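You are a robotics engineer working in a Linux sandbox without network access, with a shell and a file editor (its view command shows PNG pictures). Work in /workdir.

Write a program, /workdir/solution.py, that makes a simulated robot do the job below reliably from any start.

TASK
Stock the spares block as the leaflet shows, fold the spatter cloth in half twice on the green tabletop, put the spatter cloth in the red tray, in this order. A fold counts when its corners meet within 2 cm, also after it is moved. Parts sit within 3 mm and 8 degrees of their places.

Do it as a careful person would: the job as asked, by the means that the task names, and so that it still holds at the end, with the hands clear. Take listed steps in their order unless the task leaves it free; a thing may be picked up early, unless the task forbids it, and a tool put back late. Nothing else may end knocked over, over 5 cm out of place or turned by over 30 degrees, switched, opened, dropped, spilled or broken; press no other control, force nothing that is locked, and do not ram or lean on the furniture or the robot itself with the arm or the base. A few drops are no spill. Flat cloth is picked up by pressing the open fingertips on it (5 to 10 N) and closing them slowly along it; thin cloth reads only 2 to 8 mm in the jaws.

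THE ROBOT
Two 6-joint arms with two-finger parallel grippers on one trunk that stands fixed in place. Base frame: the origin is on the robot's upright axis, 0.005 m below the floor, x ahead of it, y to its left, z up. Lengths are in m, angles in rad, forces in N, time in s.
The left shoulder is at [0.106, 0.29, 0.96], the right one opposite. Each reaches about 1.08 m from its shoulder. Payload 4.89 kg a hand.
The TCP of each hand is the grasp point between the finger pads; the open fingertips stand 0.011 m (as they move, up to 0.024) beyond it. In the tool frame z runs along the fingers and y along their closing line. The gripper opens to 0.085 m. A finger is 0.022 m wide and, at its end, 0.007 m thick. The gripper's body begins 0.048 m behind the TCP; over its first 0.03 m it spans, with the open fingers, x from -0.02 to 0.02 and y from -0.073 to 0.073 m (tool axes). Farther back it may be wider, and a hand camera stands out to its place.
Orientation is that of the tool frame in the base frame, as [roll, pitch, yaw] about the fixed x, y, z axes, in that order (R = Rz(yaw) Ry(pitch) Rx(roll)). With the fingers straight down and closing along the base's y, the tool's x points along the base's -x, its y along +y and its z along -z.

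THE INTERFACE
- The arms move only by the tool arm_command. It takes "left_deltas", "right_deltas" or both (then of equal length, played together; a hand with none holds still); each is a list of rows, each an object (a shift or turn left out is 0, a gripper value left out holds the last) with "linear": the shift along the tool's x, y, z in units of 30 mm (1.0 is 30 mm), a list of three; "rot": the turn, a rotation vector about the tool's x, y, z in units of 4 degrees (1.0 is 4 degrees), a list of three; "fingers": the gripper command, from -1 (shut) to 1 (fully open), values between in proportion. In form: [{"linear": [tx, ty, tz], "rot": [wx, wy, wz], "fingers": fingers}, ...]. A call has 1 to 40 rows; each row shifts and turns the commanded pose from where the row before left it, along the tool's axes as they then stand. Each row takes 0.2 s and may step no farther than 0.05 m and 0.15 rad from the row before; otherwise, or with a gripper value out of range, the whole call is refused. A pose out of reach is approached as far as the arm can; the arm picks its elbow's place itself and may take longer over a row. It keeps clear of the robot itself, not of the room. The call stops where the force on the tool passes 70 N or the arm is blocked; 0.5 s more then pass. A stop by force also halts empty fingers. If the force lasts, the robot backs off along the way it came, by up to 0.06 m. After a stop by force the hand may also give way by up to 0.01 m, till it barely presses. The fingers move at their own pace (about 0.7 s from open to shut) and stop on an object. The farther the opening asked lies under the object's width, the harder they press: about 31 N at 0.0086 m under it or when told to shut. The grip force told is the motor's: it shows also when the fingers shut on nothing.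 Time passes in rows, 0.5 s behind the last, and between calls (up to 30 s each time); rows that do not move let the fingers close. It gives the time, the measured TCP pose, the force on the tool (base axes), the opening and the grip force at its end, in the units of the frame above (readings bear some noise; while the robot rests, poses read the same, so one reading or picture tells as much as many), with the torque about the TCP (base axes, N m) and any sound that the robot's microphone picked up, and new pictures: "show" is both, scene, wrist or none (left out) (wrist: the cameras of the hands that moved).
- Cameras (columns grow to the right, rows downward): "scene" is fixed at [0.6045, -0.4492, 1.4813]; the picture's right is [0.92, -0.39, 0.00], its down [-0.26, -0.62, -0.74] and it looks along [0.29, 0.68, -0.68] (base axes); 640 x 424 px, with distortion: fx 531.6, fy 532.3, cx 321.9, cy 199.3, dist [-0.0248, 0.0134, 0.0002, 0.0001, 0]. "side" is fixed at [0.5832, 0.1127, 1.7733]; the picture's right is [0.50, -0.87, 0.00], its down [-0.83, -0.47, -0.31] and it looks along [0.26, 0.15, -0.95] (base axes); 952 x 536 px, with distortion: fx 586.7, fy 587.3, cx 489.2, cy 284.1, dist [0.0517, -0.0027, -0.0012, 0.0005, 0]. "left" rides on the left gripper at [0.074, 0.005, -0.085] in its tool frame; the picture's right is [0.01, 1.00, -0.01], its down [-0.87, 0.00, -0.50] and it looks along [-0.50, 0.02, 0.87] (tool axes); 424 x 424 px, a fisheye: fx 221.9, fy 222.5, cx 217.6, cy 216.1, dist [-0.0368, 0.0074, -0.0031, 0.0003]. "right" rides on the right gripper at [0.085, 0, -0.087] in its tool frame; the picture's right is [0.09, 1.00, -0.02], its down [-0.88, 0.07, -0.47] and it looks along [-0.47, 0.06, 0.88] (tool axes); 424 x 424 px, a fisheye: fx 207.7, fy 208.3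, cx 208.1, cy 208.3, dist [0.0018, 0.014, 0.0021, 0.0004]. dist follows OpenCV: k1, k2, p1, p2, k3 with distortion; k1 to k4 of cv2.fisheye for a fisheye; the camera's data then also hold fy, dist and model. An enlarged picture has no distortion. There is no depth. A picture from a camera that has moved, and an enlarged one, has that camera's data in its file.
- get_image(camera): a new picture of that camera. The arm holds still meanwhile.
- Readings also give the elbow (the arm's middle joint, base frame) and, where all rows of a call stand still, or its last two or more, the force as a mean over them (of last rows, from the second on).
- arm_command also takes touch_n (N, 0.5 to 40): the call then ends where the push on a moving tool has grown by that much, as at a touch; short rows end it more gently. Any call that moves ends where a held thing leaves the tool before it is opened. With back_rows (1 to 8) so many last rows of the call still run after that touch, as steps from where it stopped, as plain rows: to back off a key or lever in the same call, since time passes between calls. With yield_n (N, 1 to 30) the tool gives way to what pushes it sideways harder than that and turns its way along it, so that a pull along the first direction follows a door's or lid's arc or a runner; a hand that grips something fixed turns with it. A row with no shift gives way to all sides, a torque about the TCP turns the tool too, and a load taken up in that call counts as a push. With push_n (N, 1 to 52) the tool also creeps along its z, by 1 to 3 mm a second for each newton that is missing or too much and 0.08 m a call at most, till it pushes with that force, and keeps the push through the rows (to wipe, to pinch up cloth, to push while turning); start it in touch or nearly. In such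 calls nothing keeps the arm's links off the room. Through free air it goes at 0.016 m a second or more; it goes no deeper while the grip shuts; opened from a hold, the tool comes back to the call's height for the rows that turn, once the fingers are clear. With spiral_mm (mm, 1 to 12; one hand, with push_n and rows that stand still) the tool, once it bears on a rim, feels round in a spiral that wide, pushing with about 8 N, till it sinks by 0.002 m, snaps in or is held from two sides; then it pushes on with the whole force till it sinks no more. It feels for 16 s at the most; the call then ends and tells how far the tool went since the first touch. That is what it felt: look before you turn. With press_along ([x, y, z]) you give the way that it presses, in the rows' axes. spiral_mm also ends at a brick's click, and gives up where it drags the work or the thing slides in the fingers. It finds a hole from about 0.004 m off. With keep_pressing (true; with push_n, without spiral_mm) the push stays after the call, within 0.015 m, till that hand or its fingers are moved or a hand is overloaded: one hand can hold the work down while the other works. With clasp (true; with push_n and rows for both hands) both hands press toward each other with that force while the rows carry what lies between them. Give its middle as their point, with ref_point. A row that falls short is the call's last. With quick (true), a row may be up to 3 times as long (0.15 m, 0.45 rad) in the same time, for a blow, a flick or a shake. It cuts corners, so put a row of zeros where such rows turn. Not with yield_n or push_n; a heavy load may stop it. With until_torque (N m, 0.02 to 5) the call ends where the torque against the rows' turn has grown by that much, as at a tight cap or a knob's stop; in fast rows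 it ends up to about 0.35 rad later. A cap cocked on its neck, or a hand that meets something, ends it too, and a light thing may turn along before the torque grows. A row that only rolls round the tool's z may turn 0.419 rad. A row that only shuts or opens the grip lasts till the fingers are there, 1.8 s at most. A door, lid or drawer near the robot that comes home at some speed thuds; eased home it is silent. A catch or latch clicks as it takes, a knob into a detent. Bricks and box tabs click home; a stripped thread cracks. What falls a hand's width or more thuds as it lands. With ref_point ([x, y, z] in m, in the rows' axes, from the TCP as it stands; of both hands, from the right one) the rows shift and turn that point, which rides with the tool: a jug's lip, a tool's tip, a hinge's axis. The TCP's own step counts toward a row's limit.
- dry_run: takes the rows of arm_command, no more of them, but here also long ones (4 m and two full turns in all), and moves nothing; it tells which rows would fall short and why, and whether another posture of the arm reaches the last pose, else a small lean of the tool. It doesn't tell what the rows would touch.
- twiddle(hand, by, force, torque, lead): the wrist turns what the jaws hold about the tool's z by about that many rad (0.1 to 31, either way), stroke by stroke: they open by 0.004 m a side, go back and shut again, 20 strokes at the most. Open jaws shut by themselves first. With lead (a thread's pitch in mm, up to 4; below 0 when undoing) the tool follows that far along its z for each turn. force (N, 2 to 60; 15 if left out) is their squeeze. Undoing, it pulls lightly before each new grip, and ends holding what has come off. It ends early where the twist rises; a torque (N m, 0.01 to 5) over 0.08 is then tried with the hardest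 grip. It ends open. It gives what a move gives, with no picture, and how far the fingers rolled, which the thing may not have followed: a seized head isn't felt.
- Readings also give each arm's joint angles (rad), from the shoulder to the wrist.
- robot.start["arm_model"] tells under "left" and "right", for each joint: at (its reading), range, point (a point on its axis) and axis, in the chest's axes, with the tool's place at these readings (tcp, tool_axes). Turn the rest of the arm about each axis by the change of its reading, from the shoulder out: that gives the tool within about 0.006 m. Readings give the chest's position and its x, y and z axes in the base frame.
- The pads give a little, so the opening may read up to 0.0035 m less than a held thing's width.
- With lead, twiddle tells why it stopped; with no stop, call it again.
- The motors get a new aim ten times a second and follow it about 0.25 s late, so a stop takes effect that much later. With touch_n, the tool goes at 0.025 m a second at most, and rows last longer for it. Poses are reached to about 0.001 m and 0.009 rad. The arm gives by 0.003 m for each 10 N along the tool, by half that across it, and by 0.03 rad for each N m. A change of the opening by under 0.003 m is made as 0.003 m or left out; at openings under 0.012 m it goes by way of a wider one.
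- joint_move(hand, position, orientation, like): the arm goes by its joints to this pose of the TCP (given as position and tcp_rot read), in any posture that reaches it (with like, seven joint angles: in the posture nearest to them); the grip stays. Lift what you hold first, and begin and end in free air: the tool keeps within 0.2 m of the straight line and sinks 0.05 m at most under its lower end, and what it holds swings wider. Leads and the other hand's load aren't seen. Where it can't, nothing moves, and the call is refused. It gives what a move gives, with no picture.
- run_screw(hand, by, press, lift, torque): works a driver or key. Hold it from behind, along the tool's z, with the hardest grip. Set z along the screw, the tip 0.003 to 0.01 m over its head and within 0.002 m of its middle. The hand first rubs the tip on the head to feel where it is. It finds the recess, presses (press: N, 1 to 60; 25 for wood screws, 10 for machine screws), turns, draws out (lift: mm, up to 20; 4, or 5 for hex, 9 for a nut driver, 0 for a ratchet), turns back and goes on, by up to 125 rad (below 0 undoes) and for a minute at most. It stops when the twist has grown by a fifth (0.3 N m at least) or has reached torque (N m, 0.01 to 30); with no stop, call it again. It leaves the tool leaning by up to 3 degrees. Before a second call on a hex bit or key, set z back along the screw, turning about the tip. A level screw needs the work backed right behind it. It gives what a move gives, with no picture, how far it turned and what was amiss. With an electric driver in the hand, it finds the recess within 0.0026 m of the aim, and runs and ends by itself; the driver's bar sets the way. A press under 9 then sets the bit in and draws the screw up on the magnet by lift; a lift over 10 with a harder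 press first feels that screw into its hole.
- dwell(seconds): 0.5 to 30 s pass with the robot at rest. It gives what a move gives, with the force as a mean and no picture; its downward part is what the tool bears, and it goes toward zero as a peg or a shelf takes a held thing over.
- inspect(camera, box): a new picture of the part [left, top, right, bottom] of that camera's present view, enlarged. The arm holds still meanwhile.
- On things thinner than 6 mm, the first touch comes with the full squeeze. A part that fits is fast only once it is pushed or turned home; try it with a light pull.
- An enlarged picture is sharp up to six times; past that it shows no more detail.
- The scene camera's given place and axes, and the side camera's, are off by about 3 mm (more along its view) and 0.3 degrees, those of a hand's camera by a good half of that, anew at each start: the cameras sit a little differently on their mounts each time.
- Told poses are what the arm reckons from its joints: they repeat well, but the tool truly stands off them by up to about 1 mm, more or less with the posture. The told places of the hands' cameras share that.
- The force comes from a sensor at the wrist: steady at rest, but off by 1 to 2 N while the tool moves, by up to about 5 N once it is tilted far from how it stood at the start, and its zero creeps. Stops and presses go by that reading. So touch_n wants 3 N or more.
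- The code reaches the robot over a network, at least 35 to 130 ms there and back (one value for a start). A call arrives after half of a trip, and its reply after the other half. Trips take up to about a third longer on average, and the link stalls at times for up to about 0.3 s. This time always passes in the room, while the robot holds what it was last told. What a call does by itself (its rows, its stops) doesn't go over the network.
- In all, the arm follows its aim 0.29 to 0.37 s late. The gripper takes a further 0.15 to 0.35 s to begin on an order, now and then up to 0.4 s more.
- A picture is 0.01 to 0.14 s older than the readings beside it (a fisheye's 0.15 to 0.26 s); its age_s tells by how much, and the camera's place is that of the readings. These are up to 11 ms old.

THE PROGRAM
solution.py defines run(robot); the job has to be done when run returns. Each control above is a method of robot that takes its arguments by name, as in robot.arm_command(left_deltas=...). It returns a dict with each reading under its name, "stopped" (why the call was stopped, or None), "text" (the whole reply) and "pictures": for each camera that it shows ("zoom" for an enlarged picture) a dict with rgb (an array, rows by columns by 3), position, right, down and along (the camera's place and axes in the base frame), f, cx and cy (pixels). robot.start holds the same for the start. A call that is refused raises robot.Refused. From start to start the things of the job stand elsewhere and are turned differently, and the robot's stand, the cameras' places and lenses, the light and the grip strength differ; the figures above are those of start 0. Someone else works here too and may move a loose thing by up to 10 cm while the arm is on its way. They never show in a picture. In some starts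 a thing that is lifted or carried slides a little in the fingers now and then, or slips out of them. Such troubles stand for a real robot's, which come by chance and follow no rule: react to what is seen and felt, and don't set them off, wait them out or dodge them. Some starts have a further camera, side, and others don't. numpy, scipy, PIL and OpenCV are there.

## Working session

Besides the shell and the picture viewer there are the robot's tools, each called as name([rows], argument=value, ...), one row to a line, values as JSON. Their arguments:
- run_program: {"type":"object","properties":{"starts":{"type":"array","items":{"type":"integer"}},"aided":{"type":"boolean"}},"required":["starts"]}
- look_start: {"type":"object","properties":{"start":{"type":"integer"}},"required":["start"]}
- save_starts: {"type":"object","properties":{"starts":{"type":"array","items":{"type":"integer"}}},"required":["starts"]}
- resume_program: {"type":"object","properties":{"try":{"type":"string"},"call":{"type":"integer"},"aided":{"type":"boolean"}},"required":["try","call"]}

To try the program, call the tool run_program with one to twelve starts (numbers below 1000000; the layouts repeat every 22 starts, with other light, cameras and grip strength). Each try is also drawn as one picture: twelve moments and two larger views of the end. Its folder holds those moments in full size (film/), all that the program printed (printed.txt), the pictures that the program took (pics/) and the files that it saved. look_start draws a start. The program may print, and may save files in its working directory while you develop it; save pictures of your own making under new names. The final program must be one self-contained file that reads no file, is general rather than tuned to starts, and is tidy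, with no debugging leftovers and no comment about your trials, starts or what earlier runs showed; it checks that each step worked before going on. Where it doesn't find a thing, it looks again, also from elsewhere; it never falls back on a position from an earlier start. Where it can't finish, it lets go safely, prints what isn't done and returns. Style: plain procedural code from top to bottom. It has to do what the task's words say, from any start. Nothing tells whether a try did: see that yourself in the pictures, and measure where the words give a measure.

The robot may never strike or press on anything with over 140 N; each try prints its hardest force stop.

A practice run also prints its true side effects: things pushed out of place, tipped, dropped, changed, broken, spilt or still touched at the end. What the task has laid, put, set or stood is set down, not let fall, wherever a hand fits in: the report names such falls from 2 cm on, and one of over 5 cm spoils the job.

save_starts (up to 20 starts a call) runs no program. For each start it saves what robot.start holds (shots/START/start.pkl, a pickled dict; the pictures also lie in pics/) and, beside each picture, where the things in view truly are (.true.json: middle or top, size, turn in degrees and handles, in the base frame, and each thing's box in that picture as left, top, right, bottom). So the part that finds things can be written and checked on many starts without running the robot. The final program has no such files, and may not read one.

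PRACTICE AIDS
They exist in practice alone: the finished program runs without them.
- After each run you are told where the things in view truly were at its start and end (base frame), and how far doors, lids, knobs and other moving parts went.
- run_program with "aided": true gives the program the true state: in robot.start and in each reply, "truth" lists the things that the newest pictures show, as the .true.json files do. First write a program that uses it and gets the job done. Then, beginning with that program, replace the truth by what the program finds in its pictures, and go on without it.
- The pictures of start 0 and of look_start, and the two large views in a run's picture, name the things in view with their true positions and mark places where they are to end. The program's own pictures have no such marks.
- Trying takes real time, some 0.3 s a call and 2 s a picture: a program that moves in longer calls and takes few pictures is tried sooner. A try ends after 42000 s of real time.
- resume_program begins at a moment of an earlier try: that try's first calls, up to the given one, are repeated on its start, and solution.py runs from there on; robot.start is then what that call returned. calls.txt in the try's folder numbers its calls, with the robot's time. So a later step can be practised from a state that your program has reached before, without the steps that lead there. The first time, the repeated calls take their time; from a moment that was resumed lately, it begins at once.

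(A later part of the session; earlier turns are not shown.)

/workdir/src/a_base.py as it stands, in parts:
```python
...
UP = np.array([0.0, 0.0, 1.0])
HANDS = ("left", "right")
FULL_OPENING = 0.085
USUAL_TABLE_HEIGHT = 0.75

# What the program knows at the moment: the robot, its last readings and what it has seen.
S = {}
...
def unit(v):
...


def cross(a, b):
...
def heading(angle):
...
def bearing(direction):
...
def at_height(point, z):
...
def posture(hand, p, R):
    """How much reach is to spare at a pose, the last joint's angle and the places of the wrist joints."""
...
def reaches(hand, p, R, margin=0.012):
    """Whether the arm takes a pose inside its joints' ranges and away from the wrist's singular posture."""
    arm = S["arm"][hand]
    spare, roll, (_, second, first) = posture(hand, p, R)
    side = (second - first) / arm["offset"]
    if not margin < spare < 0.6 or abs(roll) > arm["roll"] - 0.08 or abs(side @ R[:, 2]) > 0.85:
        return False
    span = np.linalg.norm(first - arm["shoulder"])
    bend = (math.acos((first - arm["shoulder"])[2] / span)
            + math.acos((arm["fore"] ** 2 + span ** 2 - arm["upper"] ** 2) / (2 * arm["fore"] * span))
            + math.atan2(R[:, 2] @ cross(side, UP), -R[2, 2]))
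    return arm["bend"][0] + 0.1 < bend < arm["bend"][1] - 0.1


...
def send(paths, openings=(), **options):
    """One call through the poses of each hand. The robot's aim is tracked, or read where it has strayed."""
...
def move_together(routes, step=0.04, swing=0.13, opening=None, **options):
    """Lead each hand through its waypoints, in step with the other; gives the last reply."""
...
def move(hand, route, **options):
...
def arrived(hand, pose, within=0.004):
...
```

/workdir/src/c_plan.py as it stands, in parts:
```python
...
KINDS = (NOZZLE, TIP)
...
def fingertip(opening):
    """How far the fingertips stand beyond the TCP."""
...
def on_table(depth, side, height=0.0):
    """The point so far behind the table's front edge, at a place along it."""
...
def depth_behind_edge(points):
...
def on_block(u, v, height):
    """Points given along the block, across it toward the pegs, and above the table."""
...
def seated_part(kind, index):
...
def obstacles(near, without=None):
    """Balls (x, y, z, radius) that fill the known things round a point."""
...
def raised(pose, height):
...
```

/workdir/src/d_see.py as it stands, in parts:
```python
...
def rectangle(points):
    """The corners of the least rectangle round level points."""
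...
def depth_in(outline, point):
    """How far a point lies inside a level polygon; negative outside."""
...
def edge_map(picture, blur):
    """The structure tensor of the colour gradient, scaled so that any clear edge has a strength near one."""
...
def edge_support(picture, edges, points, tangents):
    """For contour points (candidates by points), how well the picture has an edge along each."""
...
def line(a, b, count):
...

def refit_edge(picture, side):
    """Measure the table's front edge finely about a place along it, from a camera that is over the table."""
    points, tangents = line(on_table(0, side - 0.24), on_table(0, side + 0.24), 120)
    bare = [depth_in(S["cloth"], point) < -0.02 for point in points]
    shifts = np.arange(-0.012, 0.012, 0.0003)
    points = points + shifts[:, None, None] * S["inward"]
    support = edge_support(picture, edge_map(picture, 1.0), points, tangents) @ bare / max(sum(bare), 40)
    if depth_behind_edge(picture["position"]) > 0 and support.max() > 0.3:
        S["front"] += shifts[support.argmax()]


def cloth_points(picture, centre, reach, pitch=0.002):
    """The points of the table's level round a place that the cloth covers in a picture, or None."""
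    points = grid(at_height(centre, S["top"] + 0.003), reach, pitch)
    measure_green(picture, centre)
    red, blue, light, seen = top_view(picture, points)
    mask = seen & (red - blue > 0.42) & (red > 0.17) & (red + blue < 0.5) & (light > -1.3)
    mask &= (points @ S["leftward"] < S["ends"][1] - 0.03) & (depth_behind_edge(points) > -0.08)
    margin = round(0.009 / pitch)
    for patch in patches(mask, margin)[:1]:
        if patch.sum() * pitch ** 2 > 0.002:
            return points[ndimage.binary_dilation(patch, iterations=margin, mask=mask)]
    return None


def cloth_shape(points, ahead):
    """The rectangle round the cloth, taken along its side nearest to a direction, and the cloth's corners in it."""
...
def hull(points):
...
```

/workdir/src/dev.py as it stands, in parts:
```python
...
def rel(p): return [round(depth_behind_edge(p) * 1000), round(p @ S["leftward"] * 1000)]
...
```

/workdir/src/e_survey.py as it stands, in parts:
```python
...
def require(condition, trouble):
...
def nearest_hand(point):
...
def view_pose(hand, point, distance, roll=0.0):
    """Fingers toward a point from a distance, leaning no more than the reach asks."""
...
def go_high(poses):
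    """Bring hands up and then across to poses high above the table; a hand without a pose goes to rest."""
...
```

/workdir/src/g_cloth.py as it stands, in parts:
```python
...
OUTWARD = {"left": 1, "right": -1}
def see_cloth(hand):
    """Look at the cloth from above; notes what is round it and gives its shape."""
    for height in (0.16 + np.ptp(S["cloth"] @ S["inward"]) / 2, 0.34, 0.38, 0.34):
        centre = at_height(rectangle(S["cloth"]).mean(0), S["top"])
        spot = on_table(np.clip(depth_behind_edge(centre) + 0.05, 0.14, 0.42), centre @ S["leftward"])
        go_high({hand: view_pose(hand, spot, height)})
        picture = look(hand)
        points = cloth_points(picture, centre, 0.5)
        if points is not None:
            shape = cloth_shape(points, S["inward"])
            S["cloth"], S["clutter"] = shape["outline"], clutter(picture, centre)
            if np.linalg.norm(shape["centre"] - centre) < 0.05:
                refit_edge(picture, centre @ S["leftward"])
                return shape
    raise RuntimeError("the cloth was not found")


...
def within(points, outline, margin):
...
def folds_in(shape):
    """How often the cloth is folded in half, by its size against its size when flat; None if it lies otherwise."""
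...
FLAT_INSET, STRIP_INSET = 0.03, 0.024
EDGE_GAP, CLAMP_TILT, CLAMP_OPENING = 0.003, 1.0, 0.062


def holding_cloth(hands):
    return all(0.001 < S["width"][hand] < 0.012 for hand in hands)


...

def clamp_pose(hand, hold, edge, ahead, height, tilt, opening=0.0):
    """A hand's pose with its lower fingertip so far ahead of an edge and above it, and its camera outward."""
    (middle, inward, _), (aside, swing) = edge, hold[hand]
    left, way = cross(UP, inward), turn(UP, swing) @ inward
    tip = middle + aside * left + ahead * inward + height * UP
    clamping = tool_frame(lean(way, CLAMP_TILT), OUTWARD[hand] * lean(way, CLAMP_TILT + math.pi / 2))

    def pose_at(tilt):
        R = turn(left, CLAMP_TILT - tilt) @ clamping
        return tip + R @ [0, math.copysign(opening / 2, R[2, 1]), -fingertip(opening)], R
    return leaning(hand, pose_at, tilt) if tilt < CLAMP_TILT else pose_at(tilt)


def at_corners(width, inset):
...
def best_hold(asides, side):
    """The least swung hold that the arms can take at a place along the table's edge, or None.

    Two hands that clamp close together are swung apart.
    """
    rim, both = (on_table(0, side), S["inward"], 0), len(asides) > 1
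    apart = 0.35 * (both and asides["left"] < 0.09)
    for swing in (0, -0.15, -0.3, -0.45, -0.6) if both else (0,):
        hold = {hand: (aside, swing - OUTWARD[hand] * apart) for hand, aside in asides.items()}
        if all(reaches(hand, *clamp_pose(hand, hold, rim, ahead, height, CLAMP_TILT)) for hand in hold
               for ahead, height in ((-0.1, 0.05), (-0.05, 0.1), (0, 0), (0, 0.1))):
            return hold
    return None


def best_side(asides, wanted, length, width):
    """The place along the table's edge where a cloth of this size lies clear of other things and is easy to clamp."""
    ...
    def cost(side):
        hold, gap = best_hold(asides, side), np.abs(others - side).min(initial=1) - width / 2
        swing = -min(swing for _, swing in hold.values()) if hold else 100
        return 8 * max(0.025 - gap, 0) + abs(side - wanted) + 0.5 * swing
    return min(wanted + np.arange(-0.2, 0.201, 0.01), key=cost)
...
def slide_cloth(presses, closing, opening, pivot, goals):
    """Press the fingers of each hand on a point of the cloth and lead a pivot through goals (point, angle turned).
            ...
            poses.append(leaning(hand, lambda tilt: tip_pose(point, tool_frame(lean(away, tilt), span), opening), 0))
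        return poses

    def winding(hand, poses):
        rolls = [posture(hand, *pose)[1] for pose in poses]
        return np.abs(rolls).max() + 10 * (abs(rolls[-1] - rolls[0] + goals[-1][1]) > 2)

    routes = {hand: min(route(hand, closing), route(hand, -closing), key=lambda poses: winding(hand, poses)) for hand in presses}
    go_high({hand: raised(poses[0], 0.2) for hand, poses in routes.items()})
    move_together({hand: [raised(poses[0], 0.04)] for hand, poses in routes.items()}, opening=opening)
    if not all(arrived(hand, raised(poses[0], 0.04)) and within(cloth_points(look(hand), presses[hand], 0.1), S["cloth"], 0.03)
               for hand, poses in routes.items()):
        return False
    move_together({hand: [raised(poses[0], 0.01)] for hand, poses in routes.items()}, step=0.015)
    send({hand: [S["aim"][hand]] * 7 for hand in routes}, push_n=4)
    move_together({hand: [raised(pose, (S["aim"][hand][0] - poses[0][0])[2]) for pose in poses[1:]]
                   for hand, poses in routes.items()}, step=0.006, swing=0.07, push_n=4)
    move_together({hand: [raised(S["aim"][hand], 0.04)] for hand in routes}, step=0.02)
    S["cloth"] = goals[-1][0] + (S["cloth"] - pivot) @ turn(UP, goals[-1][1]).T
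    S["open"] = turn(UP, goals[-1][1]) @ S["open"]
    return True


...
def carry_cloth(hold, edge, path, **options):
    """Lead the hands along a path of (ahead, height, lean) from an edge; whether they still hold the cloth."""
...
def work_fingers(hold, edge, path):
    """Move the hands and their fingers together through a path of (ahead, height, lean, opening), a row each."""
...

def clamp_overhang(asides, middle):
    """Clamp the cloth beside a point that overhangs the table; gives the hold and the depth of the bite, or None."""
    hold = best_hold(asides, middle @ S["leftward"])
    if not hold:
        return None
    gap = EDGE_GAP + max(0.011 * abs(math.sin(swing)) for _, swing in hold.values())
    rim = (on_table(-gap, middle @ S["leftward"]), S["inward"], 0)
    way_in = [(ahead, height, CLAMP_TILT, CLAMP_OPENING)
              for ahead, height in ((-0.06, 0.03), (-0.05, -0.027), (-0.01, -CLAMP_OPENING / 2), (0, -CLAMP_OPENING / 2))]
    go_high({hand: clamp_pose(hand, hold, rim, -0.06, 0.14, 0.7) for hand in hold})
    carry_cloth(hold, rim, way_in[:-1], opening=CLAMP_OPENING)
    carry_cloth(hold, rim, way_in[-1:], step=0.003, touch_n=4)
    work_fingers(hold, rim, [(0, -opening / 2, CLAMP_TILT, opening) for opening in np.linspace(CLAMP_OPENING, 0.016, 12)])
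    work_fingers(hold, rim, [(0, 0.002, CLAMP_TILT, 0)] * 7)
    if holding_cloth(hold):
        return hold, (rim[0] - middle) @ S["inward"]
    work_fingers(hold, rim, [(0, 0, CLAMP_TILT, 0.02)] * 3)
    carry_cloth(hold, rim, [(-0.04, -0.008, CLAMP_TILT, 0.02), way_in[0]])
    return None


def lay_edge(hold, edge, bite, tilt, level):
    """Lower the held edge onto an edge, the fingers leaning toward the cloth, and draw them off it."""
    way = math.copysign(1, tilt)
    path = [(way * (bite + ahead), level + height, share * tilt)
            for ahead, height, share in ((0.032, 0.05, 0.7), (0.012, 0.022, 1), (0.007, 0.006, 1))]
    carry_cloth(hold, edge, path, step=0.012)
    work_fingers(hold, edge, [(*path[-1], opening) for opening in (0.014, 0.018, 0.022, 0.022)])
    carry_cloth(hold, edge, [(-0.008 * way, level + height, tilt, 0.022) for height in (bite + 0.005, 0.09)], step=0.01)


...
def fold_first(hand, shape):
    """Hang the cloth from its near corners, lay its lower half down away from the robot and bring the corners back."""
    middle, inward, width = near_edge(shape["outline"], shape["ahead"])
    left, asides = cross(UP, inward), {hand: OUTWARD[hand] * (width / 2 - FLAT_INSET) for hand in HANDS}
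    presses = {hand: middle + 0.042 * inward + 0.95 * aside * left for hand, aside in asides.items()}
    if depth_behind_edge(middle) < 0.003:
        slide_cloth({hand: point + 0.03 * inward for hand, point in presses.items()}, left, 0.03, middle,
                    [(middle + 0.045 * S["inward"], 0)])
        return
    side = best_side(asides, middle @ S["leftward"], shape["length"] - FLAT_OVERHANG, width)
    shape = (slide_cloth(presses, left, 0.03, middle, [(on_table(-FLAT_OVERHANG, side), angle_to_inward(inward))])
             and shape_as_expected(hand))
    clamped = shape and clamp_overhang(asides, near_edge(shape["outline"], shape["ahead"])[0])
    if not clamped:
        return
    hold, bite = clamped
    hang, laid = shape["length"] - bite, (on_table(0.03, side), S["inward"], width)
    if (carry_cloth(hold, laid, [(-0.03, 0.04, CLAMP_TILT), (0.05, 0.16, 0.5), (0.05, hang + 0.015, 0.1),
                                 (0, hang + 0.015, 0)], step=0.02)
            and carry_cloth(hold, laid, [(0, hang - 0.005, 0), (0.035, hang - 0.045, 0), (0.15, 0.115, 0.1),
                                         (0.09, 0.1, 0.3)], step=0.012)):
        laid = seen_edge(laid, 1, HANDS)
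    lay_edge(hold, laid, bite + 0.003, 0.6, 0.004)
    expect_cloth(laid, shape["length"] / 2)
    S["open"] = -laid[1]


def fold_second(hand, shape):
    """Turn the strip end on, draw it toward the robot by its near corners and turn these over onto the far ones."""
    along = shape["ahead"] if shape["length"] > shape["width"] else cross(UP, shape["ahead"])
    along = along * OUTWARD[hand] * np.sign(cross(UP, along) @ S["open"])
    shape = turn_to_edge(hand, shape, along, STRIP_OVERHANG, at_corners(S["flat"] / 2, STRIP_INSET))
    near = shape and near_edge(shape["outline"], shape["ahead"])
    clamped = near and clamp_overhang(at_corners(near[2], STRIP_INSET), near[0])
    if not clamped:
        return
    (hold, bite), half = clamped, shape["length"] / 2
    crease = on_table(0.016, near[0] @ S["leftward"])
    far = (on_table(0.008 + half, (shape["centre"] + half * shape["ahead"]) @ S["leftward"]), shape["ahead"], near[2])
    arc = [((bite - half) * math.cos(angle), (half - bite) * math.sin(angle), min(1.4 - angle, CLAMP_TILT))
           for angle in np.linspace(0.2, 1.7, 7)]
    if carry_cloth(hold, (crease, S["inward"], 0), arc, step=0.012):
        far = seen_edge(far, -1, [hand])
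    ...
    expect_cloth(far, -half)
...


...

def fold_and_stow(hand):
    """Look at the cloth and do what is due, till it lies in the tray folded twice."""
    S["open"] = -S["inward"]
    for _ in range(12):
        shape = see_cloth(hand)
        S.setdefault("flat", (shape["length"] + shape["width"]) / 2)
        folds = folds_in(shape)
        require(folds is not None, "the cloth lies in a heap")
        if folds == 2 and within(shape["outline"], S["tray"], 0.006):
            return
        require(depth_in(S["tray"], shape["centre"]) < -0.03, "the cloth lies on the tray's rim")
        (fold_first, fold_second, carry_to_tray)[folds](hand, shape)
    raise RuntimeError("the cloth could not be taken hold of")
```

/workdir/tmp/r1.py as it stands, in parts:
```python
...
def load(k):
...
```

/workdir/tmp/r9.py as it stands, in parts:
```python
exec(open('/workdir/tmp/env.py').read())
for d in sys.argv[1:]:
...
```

```bash
cd /workdir && cat > tmp/r10.py <<'E'
exec(open('/workdir/tmp/env.py').read())
import re
out,s=pickle.load(open(sys.argv[1]+'/dry.pkl','rb')); S.update(s)
print(S['inward'],S['front'],S['top'],S['arm']['right'])
print(out[7][5][:500]); print(str(out[7][6])[:200])
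for hand,side,swing,height,poses,text,d in out:
    m=re.search(r'row (\d+)',text)
    if not m or 'every row' in text:
        p,R=poses[-1]; sp,roll,(mid,sec,first)=posture(hand,p,R)
        print(side,swing,height,'ALL OK','spare %.3f'%sp,'first',(first).round(3)); continue
    k=int(m.group(1))-1
    p,R=poses[min(k,len(poses)-1)]; sp,roll,(mid,sec,first)=posture(hand,p,R)
    why=text[text.find('row'):][:110].replace('\n',' ')
    print(side,swing,height,'row',k,'ahead %.2f'%(0.08-0.01*(k-10)),'spare %.3f'%sp,'first',first.round(3),'mid',mid.round(3),reaches(hand,p,R),why[7:])
E
python tmp/r10.py runs/046_start15
```

```text
[ 0.6947 -0.7193  0.    ] 0.5742536515294904 0.746 {'shoulder': array([ 0.0603, -0.42  ,  0.9598]), 'upper': np.float64(0.42495126750063816), 'fore': np.float64(0.39196583951048863), 'offset': np.float64(0.13398656999999997), 'wrist': np.float64(0.09997377999999993), 'tool': np.float64(0.24202011), 'bend': [-1.15192, 4.76475], 'roll': 3.05433}
right hand would fall short: row 7, 8, 9, 10, 11, 12, 13, 14, 15, 16, 17, 18, 19, 20, 21, 22, 23, 24, 25, 26, 27, 28, 29, 30, 31, 32, 33, 34, 35, 36, 37, 38, 39 (row 7: the arm would meet the robot's body; short by 0.021 m and 0.105 rad; no clear posture reaches the last pose from here)
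{'stopped': None, 'right hand would fall short': "row 7, 8, 9, 10, 11, 12, 13, 14, 15, 16, 17, 18, 19, 20, 21, 22, 23, 24, 25, 26, 27, 28, 29, 30, 31, 32, 33, 34, 35, 36, 37, 38, 39 (row 7: the arm wo
-0.05 -0.45 -0.025 row 17 ahead 0.01 spare 0.611 first [ 0.227 -0.391  0.843] mid [ 0.3   -0.242  0.865] False  19, 20, 21, 22, 23, 24, 25, 26, 27, 28, 29, 30, 31, 32, 33, 34, 35, 36, 37, 38, 39 (row 18: the arm wo
-0.05 -0.45 0.06 ALL OK spare 0.573 first [ 0.21  -0.235  1.014]
-0.05 -0.2 -0.025 row 8 ahead 0.10 spare 0.630 first [ 0.215 -0.442  0.857] mid [ 0.31  -0.32   0.921] False 10, 12, 13, 14, 15, 16, 17, 18, 19, 20, 21, 22, 23, 24, 25, 26, 27, 28, 29, 30, 31, 32, 33, 34, 35, 36,
-0.05 -0.2 0.06 row 9 ahead 0.09 spare 0.645 first [ 0.21  -0.44   0.879] mid [ 0.298 -0.317  0.95 ] False  12, 13, 14, 15, 16, 17, 18, 19, 20, 21, 22, 23, 24, 25, 26, 27, 28, 29, 30, 31, 32, 33, 34, 35, 36, 37
-0.05 0 -0.025 row 6 ahead 0.12 spare 0.674 first [ 0.196 -0.461  0.974] mid [ 0.311 -0.355  1.034] False 8, 9, 10, 12, 13, 14, 15, 16, 17, 18, 19, 20, 21, 22, 23, 24, 25, 26, 27, 28, 29, 30, 31, 32, 33, 34, 3
-0.05 0 0.06 row 7 ahead 0.11 spare 0.686 first [ 0.184 -0.457  0.978] mid [ 0.293 -0.35   1.046] False 9, 10, 12, 13, 14, 15, 16, 17, 18, 19, 20, 21, 22, 23, 24, 25, 26, 27, 28, 29, 30, 31, 32, 33, 34, 35, 
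-0.05 0.35 -0.025 row 5 ahead 0.13 spare 0.679 first [ 0.161 -0.479  1.032] mid [ 0.3   -0.405  1.089] False 7, 8, 9, 10, 11, 12, 13, 14, 15, 16, 17, 18, 19, 20, 21, 22, 23, 24, 25, 26, 27, 28, 29, 30, 31, 32, 33
-0.05 0.35 0.06 row 6 ahead 0.12 spare 0.701 first [ 0.138 -0.472  1.029] mid [ 0.276 -0.404  1.094] False 8, 9, 10, 11, 12, 13, 14, 15, 16, 17, 18, 19, 20, 21, 22, 23, 24, 25, 26, 27, 28, 29, 30, 31, 32, 33, 3
0.03 -0.45 -0.025 row 37 ahead -0.19 spare 0.508 first [ 0.266 -0.191  0.926] mid [ 0.219 -0.043  0.865] True  39 (row 38: the arm would meet the robot's body; short by 0.004 m and 0.0 rad; no clear posture reache
0.03 -0.45 0.06 ALL OK spare 0.499 first [ 0.263 -0.182  1.013]
0.03 -0.2 -0.025 row 18 ahead 0.00 spare 0.576 first [ 0.252 -0.359  0.828] mid [ 0.3   -0.203  0.865] True  20, 21, 22, 23, 24, 25, 26, 27, 28, 29, 30, 31, 32, 33, 34, 35, 36, 37, 38, 39 (row 19: the arm would 
0.03 -0.2 0.06 ALL OK spare 0.552 first [ 0.217 -0.21   0.998]
0.03 0 -0.025 row 14 ahead 0.04 spare 0.576 first [ 0.235 -0.401  0.796] mid [ 0.293 -0.26   0.865] True  16, 17, 18, 19, 20, 21, 22, 23, 24, 25, 26, 27, 28, 29, 30, 31, 32, 33, 34, 35, 36, 37, 38, 39 (row 15
0.03 0 0.06 ALL OK spare 0.600 first [ 0.183 -0.242  0.98 ]
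0.03 0.35 -0.025 row 7 ahead 0.11 spare 0.668 first [ 0.192 -0.464  0.906] mid [ 0.3   -0.36   0.978] False 9, 10, 11, 12, 13, 14, 15, 16, 17, 18, 19, 20, 21, 22, 23, 24, 25, 26, 27, 28, 29, 30, 31, 32, 33, 34, 
0.03 0.35 0.06 row 7 ahead 0.11 spare 0.678 first [ 0.192 -0.464  0.974] mid [ 0.3   -0.36   1.046] False 9, 10, 11, 12, 13, 14, 15, 16, 17, 18, 19, 20, 21, 22, 23, 24, 25, 26, 27, 28, 29, 30, 31, 32, 33, 34, 
0.11 -0.45 -0.025 ALL OK spare 0.426 first [ 0.318 -0.128  0.927]
0.11 -0.45 0.06 ALL OK spare 0.424 first [ 0.318 -0.128  1.012]
0.11 -0.2 -0.025 ALL OK spare 0.478 first [ 0.268 -0.157  0.91 ]
0.11 -0.2 0.06 ALL OK spare 0.480 first [ 0.268 -0.157  0.995]
0.11 0 -0.025 row 22 ahead -0.04 spare 0.539 first [ 0.275 -0.308  0.824] mid [ 0.295 -0.147  0.865] True  24, 25, 26, 27, 28, 29, 30, 31, 32, 33, 34, 35, 36, 37, 38, 39 (row 23: the arm would meet the robot's
0.11 0 0.06 ALL OK spare 0.529 first [ 0.233 -0.19   0.974]
0.11 0.35 -0.025 row 18 ahead 0.00 spare 0.563 first [ 0.242 -0.383  0.787] mid [ 0.277 -0.239  0.865] True  20, 21, 22, 23, 24, 25, 26, 27, 28, 29, 30, 31, 32, 33, 34, 35, 36, 37, 38, 39 (row 19: the arm would 
0.11 0.35 0.06 ALL OK spare 0.603 first [ 0.187 -0.252  0.921]
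0.19 -0.45 -0.025 ALL OK spare 0.348 first [ 0.373 -0.073  0.926]
0.19 -0.45 0.06 ALL OK spare 0.347 first [ 0.373 -0.073  1.011]
0.19 -0.2 -0.025 ALL OK spare 0.403 first [ 0.322 -0.103  0.908]
0.19 -0.2 0.06 ALL OK spare 0.405 first [ 0.322 -0.103  0.993]
0.19 0 -0.025 ALL OK spare 0.447 first [ 0.285 -0.136  0.885]
0.19 0 0.06 ALL OK spare 0.455 first [ 0.285 -0.136  0.97 ]
0.19 0.35 -0.025 row 26 ahead -0.08 spare 0.509 first [ 0.284 -0.28   0.801] mid [ 0.279 -0.126  0.865] True  28, 29, 30, 31, 32, 33, 34, 35, 36, 37, 38, 39 (row 27: the arm would meet the robot's body; short by 
0.19 0.35 0.06 ALL OK spare 0.527 first [ 0.24  -0.197  0.917]
```

```bash
cd /workdir; cat tmp/tx.py; ls runs/045*; python tmp/tx.py runs/045_start71 4 16 right; cat tmp/rec.py | head -30; cat tmp/env.py
```

```text
import sys,re,numpy as np
t=open(sys.argv[1]+'/texts.txt').read().split('\n# ')
for b in t:
    b=b.lstrip('# '); n=int(b.split()[0])
    if int(sys.argv[2])<=n<=int(sys.argv[3]) and 'left_position' in b:
        print(n,re.findall(r"'(\w+)'",b.split('\n')[0].split(']')[0])[1:4], re.search(r'time_s: (.*)',b).group(1))
        for h in sys.argv[4:] or ('left','right'):
            g=lambda k:np.array(eval(re.search(h+'_'+k+r': (.*)',b).group(1)))
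            print('  ',h[0],g('position').round(3).tolist(),'F',g('ft_force').round().astype(int).tolist(),'M',g('moment').round(2).tolist(),'w',g('width'),'q',g('joint angles').round(2).tolist())
        for l in b.split('\n')[1:]:
            if not re.match('left|right|chest|time_s|stops so',l) and l: print('     ',l[:300])
calls.txt
film
film.png
log.txt
pics
printed.txt
rec.pkl
solution.py
texts.txt
4 ['move_together', 'slide_cloth', 'g'] 367.4
   r [0.623, -0.397, 0.791] F [0, 0, 1] M [0.0, 0.0, 0.01] w 0.0848 q [-0.2, 0.48, 0.0, 1.96, 2.45, 1.57, 0.64]
6 ['move_together', 'slide_cloth', 'g'] 368.9
   r [0.623, -0.397, 0.762] F [0, 0, 1] M [-0.02, -0.05, 0.02] w 0.0848 q [-0.2, 0.55, 0.0, 1.98, 2.52, 1.57, 0.64]
7 ['slide_cloth', 'g', 'turn_to_edge'] 371.0
   r [0.623, -0.397, 0.758] F [-1, 0, 1] M [-0.02, -0.1, 0.01] w 0.0848 q [-0.2, 0.55, 0.0, 1.98, 2.53, 1.57, 0.64]
8 ['move_together', 'slide_cloth', 'g'] 378.1
   r [0.632, -0.378, 0.753] F [0, 0, 3] M [-0.02, -0.06, 0.0] w 0.0851 q [-0.16, 0.58, 0.0, 1.95, 2.53, 1.57, -1.01]
9 ['move_together', 'slide_cloth', 'g'] 379.4
   r [0.631, -0.377, 0.791] F [0, 0, 0] M [-0.08, -0.03, -0.04] w 0.0848 q [-0.16, 0.5, 0.0, 1.94, 2.44, 1.57, -1.01]
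10 ['move_together', 'go_high', 'see_cloth'] 383.4
   r [0.668, -0.411, 1.042] F [-1, 1, 1] M [-0.09, -0.08, -0.01] w 0.0848 q [-0.21, 0.26, 0.0, 1.52, 1.79, 1.57, 0.0]
import pickle, cv2, numpy as np, glob
def recs(d):
    out=[]
    with open(d+'/rec.pkl','rb') as f:
        while True:
            try: r=pickle.load(f)
            except EOFError: break
            r['pic']['rgb']=cv2.imdecode(np.frombuffer(r['png'],np.uint8),1); r['run']=d.split('/')[-1]
            T=r['truth']; r['truth']=(T['things'] if isinstance(T,dict) else T) or []
            out.append(r)
    return out
def sheet(ims,cols,out='/workdir/tmp/m.png',labels=None,scale=1):
    h=max(i.shape[0] for i in ims); w=max(i.shape[1] for i in ims); rows=-(-len(ims)//cols)
    M=np.zeros((rows*h,cols*w,3),np.uint8)
    for k,i in enumerate(ims):
        if i.ndim==2: i=np.dstack([i]*3)
        i=np.ascontiguousarray(np.clip(i,0,255).astype(np.uint8)[:,:,::-1])
        if labels: cv2.putText(i,str(labels[k]),(3,int(12/scale)),0,0.4/scale,(0,255,255),max(1,int(1/scale)))
        M[k//cols*h:k//cols*h+i.shape[0],k%cols*w:k%cols*w+i.shape[1]]=i
    if scale!=1: M=cv2.resize(M,None,fx=scale,fy=scale,interpolation=cv2.INTER_AREA)
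    cv2.imwrite(out,M)
import sys,time,glob
from rec import *
exec(compile(''.join(open('/workdir/src/'+f).read() for f in ('a_base.py','c_plan.py','d_see.py','e_survey.py','f_parts.py','g_cloth.py','dev.py')),'prog','exec'))
def old_rec(r,green=None):
    """set S from a record of the aided runs 018/021; gives the picture"""
    keep={k:S.get(k,{}) for k in('mount','green')}; S.clear(); S.update(r['S']); S.update(keep)
    for p in S['loose']+list(S['seated'].values()): p['kind']=NOZZLE if p['kind']['name']=='gas nozzle' else TIP
    return remounted({k:(np.array(v) if isinstance(v,list) else v) for k,v in r['pic'].items()},r['cam'])
def set_green(r):
    S['green']={}; S['mount']={}; p=old_rec(r); g=grid(on_block(0.,0.,0.),.15,.003); a,b,l,seen=top_view(p,g)
    m=seen&(g@S['inward']>S['front'])&(g@S['leftward']<S['ends'][1]); m&=a<np.percentile(a[m],50)
    S['green'][r['cam']]=np.median(np.dstack([a,b,l])[m],0)
def draw(im,p,part,col):
    for x,y in project(p,part_contour(part,p['position'])[0] if isinstance(part,dict) else part): 
        if 0<=x<im.shape[1] and 0<=y<im.shape[0]: cv2.circle(im,(int(x+.5),int(y+.5)),1,col,-1)
```

```bash
cd /workdir && cat > tmp/r11.py <<'E'
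exec(open('/workdir/tmp/env.py').read())
for d in sys.argv[1:]:
    f=open(d+'/rec.pkl','rb'); tr=None; o=[]
    while True:
        try: r=pickle.load(f)
        except EOFError: break
        T=r['truth']; T=T['things'] if isinstance(T,dict) else (T or [])
        for t in T:
            if t['name']=='green tabletop': tr=t
        s=r['S']
        if tr and 'front' in s and ('see_cloth' in r['tags']) :
            n=heading(math.radians(tr['yaw']+90)); side=s['cloth'].mean(0)@s['leftward']
            p=s['inward']*s['front']+s['leftward']*side
            o.append(round((p@n-(n@tr['top']-0.35))*1000,1)); a=math.degrees(bearing(s['inward'])-bearing(n)); cal=(r['cam'],list(s['mount'])); top=(s['top']-tr['top'][2])*1000
    print(d,cal,'angle %.2f top %.1f'%(a,top),[float(x) for x in o])
E
python tmp/r11.py runs/043_* runs/039_* runs/044_* runs/045_*
```

```text
runs/043_start46 ('right', ['right']) angle -0.32 top -1.0 [0.4, 0.9, 0.4, 0.7, 0.8, 0.4, 1.0]
runs/043_start54 ('right', ['right']) angle -0.53 top -0.3 [4.2, 6.4, 4.5, 4.4, 4.8, 4.6, 5.7, 6.9]
runs/043_start57 ('left', ['left']) angle -0.00 top 0.3 [-0.5, -0.8, -0.5, -0.5, -0.8, -0.8, -0.2, -0.5, -0.2, -0.8]
runs/043_start63 ('left', ['left']) angle -0.08 top -0.3 [2.5, 0.5, -0.1, 0.5, 0.2, 0.2, 0.9]
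runs/043_start71 ('right', ['right']) angle 0.26 top 0.0 [-2.5, -2.0, -3.6, -3.4, -3.9, -3.9, -3.6]
runs/043_start81 ('right', ['right']) angle 0.15 top -0.1 [0.5, -1.4, -1.7, -1.5, -1.5, -1.5]
runs/039_start45 ('right', ['left']) angle -0.08 top 0.0 [-2.1, -0.5, 0.1, -0.5, 0.4, -0.2, 1.1]
runs/039_start47 ('left', ['left']) angle -0.00 top -0.7 [-2.5, -1.0, -3.1, -2.5, -2.8, -2.5, -2.5]
runs/039_start65 ('right', ['right']) angle 0.04 top -1.1 [2.0, 2.1, -0.3, -0.3, -0.3, -0.6, -0.6]
runs/039_start74 ('left', ['left']) angle 0.00 top 1.6 [-4.1, -1.1, -3.5, -2.9, -3.2, -2.9, -3.2]
runs/044_start54 ('right', []) angle 0.00 top 0.0 [0.0, 8.7, 8.7]
runs/045_start71 ('right', []) angle 0.00 top 0.0 [0.0, -3.6, -3.6]
```

```bash
cd /workdir && cp src/g_cloth.py tmp/g_cloth_043.py && python - <<'E'
import re
def sub(f,a,b):
    t=open(f).read(); assert t.count(a)==1,(f,a,t.count(a)); open(f,'w').write(t.replace(a,b))
sub('src/a_base.py','''    """Whether the arm takes a pose inside its joints' ranges and away from the wrist's singular posture."""
    arm = S["arm"][hand]
    spare, roll, (_, second, first) = posture(hand, p, R)
    side = (second - first) / arm["offset"]
    if not margin < spare < 0.6 or abs(roll) > arm["roll"] - 0.08 or abs(side @ R[:, 2]) > 0.85:
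        return False
''','''    """Whether the arm takes a pose inside its joints' ranges, clear of the trunk and of the wrist's singular posture."""
    arm = S["arm"][hand]
    spare, roll, (middle, second, first) = posture(hand, p, R)
    side = (second - first) / arm["offset"]
    if not margin < spare < 0.6 or abs(roll) > arm["roll"] - 0.08 or abs(side @ R[:, 2]) > 0.85:
        return False
    if min(math.hypot(max(x - TRUNK_FRONT, 0), max(z - TRUNK_TOP, 0)) for x, _, z in (middle, second, first)) < 0.073:
        return False
''')
sub('src/a_base.py','USUAL_TABLE_HEIGHT = 0.75\n','TRUNK_FRONT, TRUNK_TOP = 0.155, 0.8\nUSUAL_TABLE_HEIGHT = 0.75\n')
t=open('src/d_see.py').read()
a=t.index('def refit_edge'); b=t.index('def cloth_points')
t=t[:a]+'''def edge_error(picture, outline):
    """How far behind its known place a picture shows the table's front edge beside the cloth."""
    side = outline.mean(0) @ S["leftward"]
    points, tangents = line(on_table(0, side - 0.24), on_table(0, side + 0.24), 120)
    bare = [depth_in(outline, point) < -0.02 for point in points]
    shifts = np.arange(-0.012, 0.012, 0.0003)
    points = points + shifts[:, None, None] * S["inward"]
    support = edge_support(picture, edge_map(picture, 1.0), points, tangents) @ bare / max(sum(bare), 40)
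    return shifts[support.argmax()] if depth_behind_edge(picture["position"]) > 0 and support.max() > 0.3 else 0.0


'''+t[b:]
open('src/d_see.py','w').write(t)
g='src/g_cloth.py'
sub(g,'''            shape = cloth_shape(points, S["inward"])
''','''            shape = cloth_shape(points - edge_error(picture, hull(points)) * S["inward"], S["inward"])
''')
sub(g,'''                refit_edge(picture, centre @ S["leftward"])
''','')
sub(g,'''EDGE_GAP, CLAMP_TILT, CLAMP_OPENING = 0.003, 1.0, 0.062
''','''EDGE_GAP, CLAMP_TILT, CLAMP_OPENING = 0.003, 1.0, 0.062
# The lower fingertip's way round the overhang to the table's face, as (ahead, height, lean, opening).
WAY_IN = [(-0.04, 0.14, 0.6, CLAMP_OPENING), (-0.044, 0.02, CLAMP_TILT, CLAMP_OPENING),
          (-0.038, -0.025, CLAMP_TILT, CLAMP_OPENING), (-0.012, -0.031, CLAMP_TILT, CLAMP_OPENING),
          (0, -0.031, CLAMP_TILT, CLAMP_OPENING)]
''')
sub(g,'''        if all(reaches(hand, *clamp_pose(hand, hold, rim, ahead, height, CLAMP_TILT)) for hand in hold
               for ahead, height in ((-0.1, 0.05), (-0.05, 0.1), (0, 0), (0, 0.1))):
''','''        if all(reaches(hand, *clamp_pose(hand, hold, rim, *point)) for hand in hold
               for point in WAY_IN + [(-0.015, 0, CLAMP_TILT), (-0.11, 0.025, 0.5), (0, 0.05, CLAMP_TILT)]):
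''')
sub(g,'''    move_together({hand: [raised(poses[0], 0.01)] for hand, poses in routes.items()}, step=0.015)
    send({hand: [S["aim"][hand]] * 7 for hand in routes}, push_n=4)
    move_together({hand: [raised(pose, (S["aim"][hand][0] - poses[0][0])[2]) for pose in poses[1:]]
                   for hand, poses in routes.items()}, step=0.006, swing=0.07, push_n=4)
''','''    move_together({hand: [raised(poses[0], 0.012)] for hand, poses in routes.items()}, step=0.015)
    move_together({hand: [raised(poses[0], 0.001)] for hand, poses in routes.items()}, step=0.0015, touch_n=3)
    send({hand: [S["aim"][hand]] * 7 for hand in routes}, push_n=5)
    move_together({hand: [raised(pose, (S["aim"][hand][0] - poses[0][0])[2]) for pose in poses[1:]]
                   for hand, poses in routes.items()}, step=0.006, swing=0.07, push_n=5)
''')
t=open(g).read()
a=t.index('def clamp_overhang'); b=t.index('def lay_edge')
t=t[:a]+'''def feel_edge(shape):
    """Note the table's front edge as a fingertip of each hand feels it in front of the flat cloth."""
    asides, felt = at_corners(shape["width"], FLAT_INSET), {}
    side = best_side(asides, shape["centre"] @ S["leftward"], 0.06, shape["width"])
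    hold, rim = best_hold(asides, side), (on_table(0, side), S["inward"], 0)
    require(hold, "the table's edge is out of reach")
    go_high({hand: clamp_pose(hand, hold, rim, *WAY_IN[0]) for hand in hold})
    carry_cloth(hold, rim, [(-0.018, height, CLAMP_TILT, 0.04) for height in (0.03, -0.012)], opening=0.04)
    for hand in hold:
        touched = move(hand, [clamp_pose(hand, hold, rim, 0.014, -0.012, CLAMP_TILT, 0.04)], step=0.0012, touch_n=4)["stopped"]
        p, R = S["pose"][hand]
        felt[hand] = p + lower_fingertip(R, 0.04) + 0.011 * abs(R[:, 0] @ S["inward"]) * S["inward"]
        move(hand, [clamp_pose(hand, hold, rim, -0.018, height, CLAMP_TILT, 0.04) for height in (-0.012, 0.03)])
        require(touched, "the table's edge could not be felt")
    S["leftward"] = unit(at_height(felt["left"] - felt["right"], 0))
    S["inward"] = cross(S["leftward"], UP)
    S["front"] = felt["left"] @ S["inward"]


def clamp_overhang(asides, middle):
    """Clamp the cloth beside a point that overhangs the table; gives the hold and the depth of the bite, or None."""
    hold = best_hold(asides, middle @ S["leftward"])
    if not hold:
        return None
    gap = EDGE_GAP + max(0.011 * abs(math.sin(swing)) for _, swing in hold.values())
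    rim = (on_table(-gap, middle @ S["leftward"]), S["inward"], 0)
    go_high({hand: clamp_pose(hand, hold, rim, *WAY_IN[0]) for hand in hold})
    carry_cloth(hold, rim, WAY_IN[1:-1], opening=CLAMP_OPENING)
    carry_cloth(hold, rim, WAY_IN[-1:], step=0.003, touch_n=4)
    if all(arrived(hand, clamp_pose(hand, hold, rim, *WAY_IN[-1])) for hand in hold):
        work_fingers(hold, rim, [(0, -opening / 2, CLAMP_TILT, opening) for opening in np.linspace(CLAMP_OPENING, 0.016, 12)])
        work_fingers(hold, rim, [(0, 0.002, CLAMP_TILT, 0)] * 9)
        if holding_cloth(hold):
            return hold, (rim[0] - middle) @ S["inward"]
        work_fingers(hold, rim, [(0, -0.008, CLAMP_TILT, 0.02)] * 4)
    carry_cloth(hold, rim, [(-0.04, -0.008, CLAMP_TILT, 0.02), WAY_IN[1]])
    return None


'''+t[b:]
open(g,'w').write(t)
sub(g,'''        return tip + R @ [0, math.copysign(opening / 2, R[2, 1]), -fingertip(opening)], R
''','''        return tip - lower_fingertip(R, opening), R
''')
sub(g,'''def clamp_pose(''','''def lower_fingertip(R, opening):
    return R @ [0, -math.copysign(opening / 2, R[2, 1]), fingertip(opening)]


def clamp_pose(''')
sub(g,'''    left, asides = cross(UP, inward), {hand: OUTWARD[hand] * (width / 2 - FLAT_INSET) for hand in HANDS}
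''','''    left, asides = cross(UP, inward), at_corners(width, FLAT_INSET)
''')
sub(g,'''    if depth_behind_edge(middle) < 0.003:
        slide_cloth({hand: point + 0.03 * inward for hand, point in presses.items()}, left, 0.03, middle,
                    [(middle + 0.045 * S["inward"], 0)])
        return
''','')
sub(g,'min(1.4 - angle, CLAMP_TILT))','min(1.4 - angle, 0.5))')
t=open(g).read()
a=t.index('def fold_and_stow')
t=t[:a]+'''def fold_and_stow(hand):
    """Look at the cloth and do what is due, till it lies in the tray folded twice."""
    shape = see_cloth(hand)
    S["flat"], S["open"] = (shape["length"] + shape["width"]) / 2, -S["inward"]
    feel_edge(shape)
    for _ in range(14):
        shape = see_cloth(hand)
        centre, folds = shape["centre"], folds_in(shape)
        if depth_behind_edge(shape["outline"]).min() < -0.003:
            slide_cloth({hand: centre}, S["leftward"], FULL_OPENING, centre, [(centre + 0.05 * S["inward"], 0)])
            continue
        require(folds is not None, "the cloth lies in a heap")
        if folds == 2 and within(shape["outline"], S["tray"], 0.006):
            return
        require(depth_in(S["tray"], centre) < -0.03, "the cloth lies on the tray's rim")
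        (fold_first, fold_second, carry_to_tray)[folds](hand, shape)
    raise RuntimeError("the cloth could not be taken hold of")
'''
open(g,'w').write(t)
E
cat tmp/r1.py | head -20; cat tmp/r8.py
```

```text
exec(open('/workdir/tmp/env.py').read())
import json, glob, pickle
class Rb: pass
def load(k):
    r = Rb(); r.start = pickle.load(open(f'/workdir/shots/{k}/start.pkl', 'rb')); begin(r)
    T = []
    for f in sorted(glob.glob(f'/workdir/shots/{k}/pics/*.true.json')):
        t = json.load(open(f)); T += t["things"] if isinstance(t, dict) else t
    true_world(T); return T
if __name__ == "__main__":
  for k in range(22):
    try: T = load(k)
    except Exception as e: print(k, "ERR", repr(e)); continue
    g = lambda n: [t for t in T if n in t["name"]]
    C = S["cloth"]; blk = block_outline()
    sh = g("t-shirt"); sh = np.array(sh[0]["corners"]) if sh and "corners" in sh[0] else None
    f = lambda X: f"d{depth_behind_edge(X).min()*1000:.0f}..{depth_behind_edge(X).max()*1000:.0f} s{(X@S['leftward']).min()*1000:.0f}..{(X@S['leftward']).max()*1000:.0f}"
    print(k, f"{math.degrees(bearing(S['inward'])):.0f}", "L", rel(S["arm"]["left"]["shoulder"]), "R", rel(S["arm"]["right"]["shoulder"]), "cloth", f(C), "blk", f(blk), "tray", f(S["tray"]), "shirt", f(sh) if sh is not None else None)
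__name__="x"; exec(open('r1.py').read())
def body(hand,pose,opening=0.02):
    p,R=pose; m,s,f=posture(hand,p,R)[2]; arm=S["arm"][hand]; d=f-arm["shoulder"]; L=np.linalg.norm(d); u=d/L; n=unit(UP-u*u[2])
    a=(arm["upper"]**2-arm["fore"]**2+L*L)/(2*L); el=arm["shoulder"]+a*u+n*math.sqrt(max(arm["upper"]**2-a*a,0))
    pts=[(*q,0) for q in p+hand_points(opening)@R.T]
    for A,B in ((p-0.15*R[:,2],m),(m,s),(s,f),(f,el)): pts+=[(*q,0.05) for q in np.linspace(A,B,8)]
    return np.array(pts)
def gap(P):
    a,b=body("left",P["left"]),body("right",P["right"]); return round(1000*(np.linalg.norm(a[:,None,:3]-b[:,:3],axis=2)-a[:,None,3]-b[:,3]).min())
for k in (0,3,8,13,1,5,15,21):
    load(k); side=max(S["cloth"].mean(0)@S["leftward"],0.1); print(k,round(side,2),S["arm"]["left"]["offset"].round(3),S["arm"]["right"]["offset"].round(3), "fold1", [gap({h:clamp_pose(h,{h:(OUTWARD[h]*.108,0)},(on_table(0,side),S["inward"],0),*q) for h in HANDS}) for q in((0,0,1.0),(.03,.28,0),(.05,0,.6))])
    for s in (0.15,0,-0.3,-0.45):
        hold={h:(OUTWARD[h]*.047,s-OUTWARD[h]*.35) for h in HANDS}; e=(on_table(0,side),S["inward"],0); o=[]
        for q in ((-.1,.03,1.0),(0,0,1.0),(.03,.12,-.3),(.135,.01,-.45),(.235,.01,-.45)):
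            P={h:clamp_pose(h,hold,e,*q) for h in HANDS}
            o.append("/".join(f'{math.atan2(R[:,2]@S["inward"],-R[2,2]):.1f}'+"!"*(not reaches(h,p,R)) for h,(p,R) in P.items())+f" g{gap(P)}")
        print("   ",s,o)
```

```bash
cd /workdir && python - <<'E'
def sub(f,a,b):
    t=open(f).read(); assert t.count(a)==1,(f,a,t.count(a)); open(f,'w').write(t.replace(a,b))
g='src/g_cloth.py'
sub(g,'''        hold, gap = best_hold(asides, side), np.abs(others - side).min(initial=1) - width / 2
        swing = -min(swing for _, swing in hold.values()) if hold else 100
''','''        holds = [best_hold(asides, side + error) for error in (-0.01, 0.01)]
        swing = max(-swing for hold in holds for _, swing in hold.values()) if all(holds) else 100
        gap = np.abs(others - side).min(initial=1) - width / 2
''')
E
cd tmp && cat > kin.py <<'E'
__name__="x"; exec(open('r1.py').read())
exec(open('r8.py').read().split('for k in')[0].split('\n',1)[1])
LOG=[]
def send(paths,openings=(),**o):
    tag=[f.function for f in __import__('inspect').stack(0)[1:7] if f.function in('slide_cloth','clamp_overhang','lay_edge','fold_first','fold_second','carry_to_tray','go_high','see_tray','feel_edge')]
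    bad={h:sum(not reaches(h,*p,margin=0.002) for p in P) for h,P in paths.items()}
    n=len(list(paths.values())[0])
    g=min(gap({h:(paths[h][i] if h in paths else S["pose"][h]) for h in HANDS}) for i in range(0,n,3))
    if any(bad.values()) or g<8: LOG.append(f"{'/'.join(t[:9] for t in tag)}:{''.join(h[0]+str(b) for h,b in bad.items() if b)}{' g%d'%g if g<8 else ''}")
    for h,P in paths.items(): S["aim"][h]=S["pose"][h]=P[-1]
    return {"stopped":None}
def holding_cloth(h): return True
def look(h): return None
def cloth_points(*a): return S["cloth"]
def find_tray(*a): return 0.03,S["tray"]
def seen_edge(e,*a): return e
def see_cloth(hand):
    centre = at_height(rectangle(S["cloth"]).mean(0), S["top"])
    spot = on_table(np.clip(depth_behind_edge(centre) + 0.05, 0.14, 0.42), centre @ S["leftward"])
    go_high({hand: view_pose(hand, spot, 0.16 + np.ptp(S["cloth"] @ S["inward"]) / 2)})
    return cloth_shape(S["cloth"],S["inward"])
_co=clamp_overhang
def clamp_overhang(a,m):
    r=_co(a,m); LOG.append(f"[{rel(m)[1]} {min(s for _,s in r[0].values()):.2f}]" if r else "NOHOLD"); return r
for k in map(int,sys.argv[1:] or range(22)):
    T=load(k); S["loose"]=[]; S["seated"]={(q["name"],i):seated_part(q,i) for q in KINDS for i in range(4)}
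    pts=[obstacles(on_block(0.,0.,0.))[:,:3]]+[np.linspace(a,b,20) for a,b in zip(S["tray"],np.roll(S["tray"],1,0))]
    for t in T:
        if "shirt" in t["name"] and "corners" in t: C=np.array(t["corners"]); pts+=[np.linspace(a,b,20) for a,b in zip(C,np.roll(C,1,0))]
    S["clutter"]=np.vstack(pts); hand=nearest_hand(S["tray"].mean(0)); S["open"]=-S["inward"]; go_high({}); LOG.clear()
    s=see_cloth(hand); S["flat"]=s["length"]; s0=rel(s["centre"])
    for f in (fold_first,fold_second,carry_to_tray): f(hand,see_cloth(hand))
    print(k,hand[0],s0,' '.join(LOG))
E
time python kin.py
```

```text
0 l [181, 119] [125 0.00] [125 -0.35] [125 0.00]
1 r [249, 204] go_high/slide_clo/fold_firs:l1 slide_clo/fold_firs:l1 [212 0.00] [212 -0.35] [212 0.00]
2 r [206, 92] go_high/slide_clo/fold_firs:l1 slide_clo/fold_firs:l2 [118 -0.15] [158 -0.35] [158 0.00]
3 l [254, 126] [118 0.00] [118 -0.35] [118 0.00]
4 l [247, 106] [103 0.00] [103 -0.35] [103 0.00]
5 r [243, 62] go_high/slide_clo/fold_firs:l1 slide_clo/fold_firs:l2 [87 -0.45] [117 -0.65] [117 0.00]
6 l [200, 122] [109 0.00] [109 -0.35] [109 0.00]
7 l [257, 126] [125 0.00] [125 -0.35] [125 0.00]
8 l [248, 153] go_high/slide_clo/fold_firs:r1 slide_clo/fold_firs:r2 [159 0.00] [158 -0.35] [158 0.00]
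9 r [221, 174] go_high/slide_clo/fold_firs:l1 slide_clo/fold_firs:l1 [181 -0.15] [201 -0.35] fold_seco:r3 [201 0.00]
10 r [219, 190] go_high/slide_clo/fold_firs:l1 slide_clo/fold_firs:l1 [198 0.00] [198 -0.35] [198 0.00]
11 l [242, 89] [105 0.00] [105 -0.35] [105 0.00]
12 r [239, 213] go_high/slide_clo/fold_firs:l1 slide_clo/fold_firs:l2 [217 0.00] [217 -0.35] [217 0.00]
13 l [224, 77] [77 0.00] [77 -0.35] [77 0.00]
14 r [226, 150] go_high/slide_clo/fold_firs:l1 slide_clo/fold_firs:l1 [173 0.00] [173 -0.35] fold_seco:r2 [173 0.00]
15 r [245, 72] go_high/slide_clo/fold_firs:l1 slide_clo/fold_firs:l1 [130 -0.45] [170 -0.65] [170 0.00]
16 l [276, 139] [124 0.00] [124 -0.35] [124 0.00]
17 l [184, 121] [129 0.00] [129 -0.35] [129 0.00]
18 l [187, 120] [126 0.00] [126 -0.35] [126 0.00]
19 l [230, 86] [83 0.00] [83 -0.35] [83 0.00]
20 r [193, 120] go_high/slide_clo/fold_firs:l1 slide_clo/fold_firs:l1 [170 0.00] [180 -0.35] [180 0.00]
21 r [285, 214] [206 -0.15] [226 -0.35] fold_seco:r3 [226 0.00]
real	0m17.477s
user	0m17.544s
sys	0m0.092s
```

```bash
cd /workdir && sed -i 's/raised(poses\[0\], 0.2)/raised(poses[0], 0.14)/' src/g_cloth.py && cd tmp && cat > kin2.py <<'E'
src=open('kin.py').read().replace('''    n=len(list''','''    for h,P in paths.items():
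        for p,R in P:
            if not reaches(h,p,R,margin=.002):
                sp,roll,(m,s,f)=posture(h,p,R); print('   ',tag[0],h,rel(p),round(p[2]-S['top'],3),'tilt %.2f'%math.atan2(R[:,2]@S["inward"],-R[2,2]),'spare %.3f roll %.2f sing %.2f'%(sp,roll,(s-f)@R[:,2]/.134),s.round(3))
    n=len(list''')
exec(src)
E
python kin2.py 9 21 5
```

```text
    fold_second right [-84, 145] 0.097 tilt 0.76 spare 0.608 roll -0.91 sing -0.49 [ 0.211 -0.225  0.939]
    fold_second right [-76, 145] 0.103 tilt 0.65 spare 0.612 roll -0.93 sing -0.36 [ 0.225 -0.239  0.966]
    fold_second right [-69, 145] 0.11 tilt 0.53 spare 0.608 roll -0.94 sing -0.24 [ 0.241 -0.254  0.992]
9 r [221, 174] [181 -0.15] [201 -0.35] fold_seco:r3 [201 0.00]
    fold_second right [-83, 169] 0.097 tilt 0.72 spare 0.604 roll -0.86 sing -0.48 [ 0.22  -0.227  0.945]
    fold_second right [-76, 169] 0.104 tilt 0.62 spare 0.607 roll -0.88 sing -0.37 [ 0.232 -0.24   0.969]
    fold_second right [-69, 169] 0.11 tilt 0.52 spare 0.605 roll -0.89 sing -0.26 [ 0.246 -0.255  0.992]
21 r [285, 214] [206 -0.15] [226 -0.35] fold_seco:r3 [226 0.00]
    go_high left [121, 154] 0.166 tilt 0.35 spare 0.001 roll -0.18 sing -0.06 [ 0.523 -0.251  1.099]
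5 r [243, 62] go_high/slide_clo/fold_firs:l1 [87 -0.45] [117 -0.65] [117 0.00]
```

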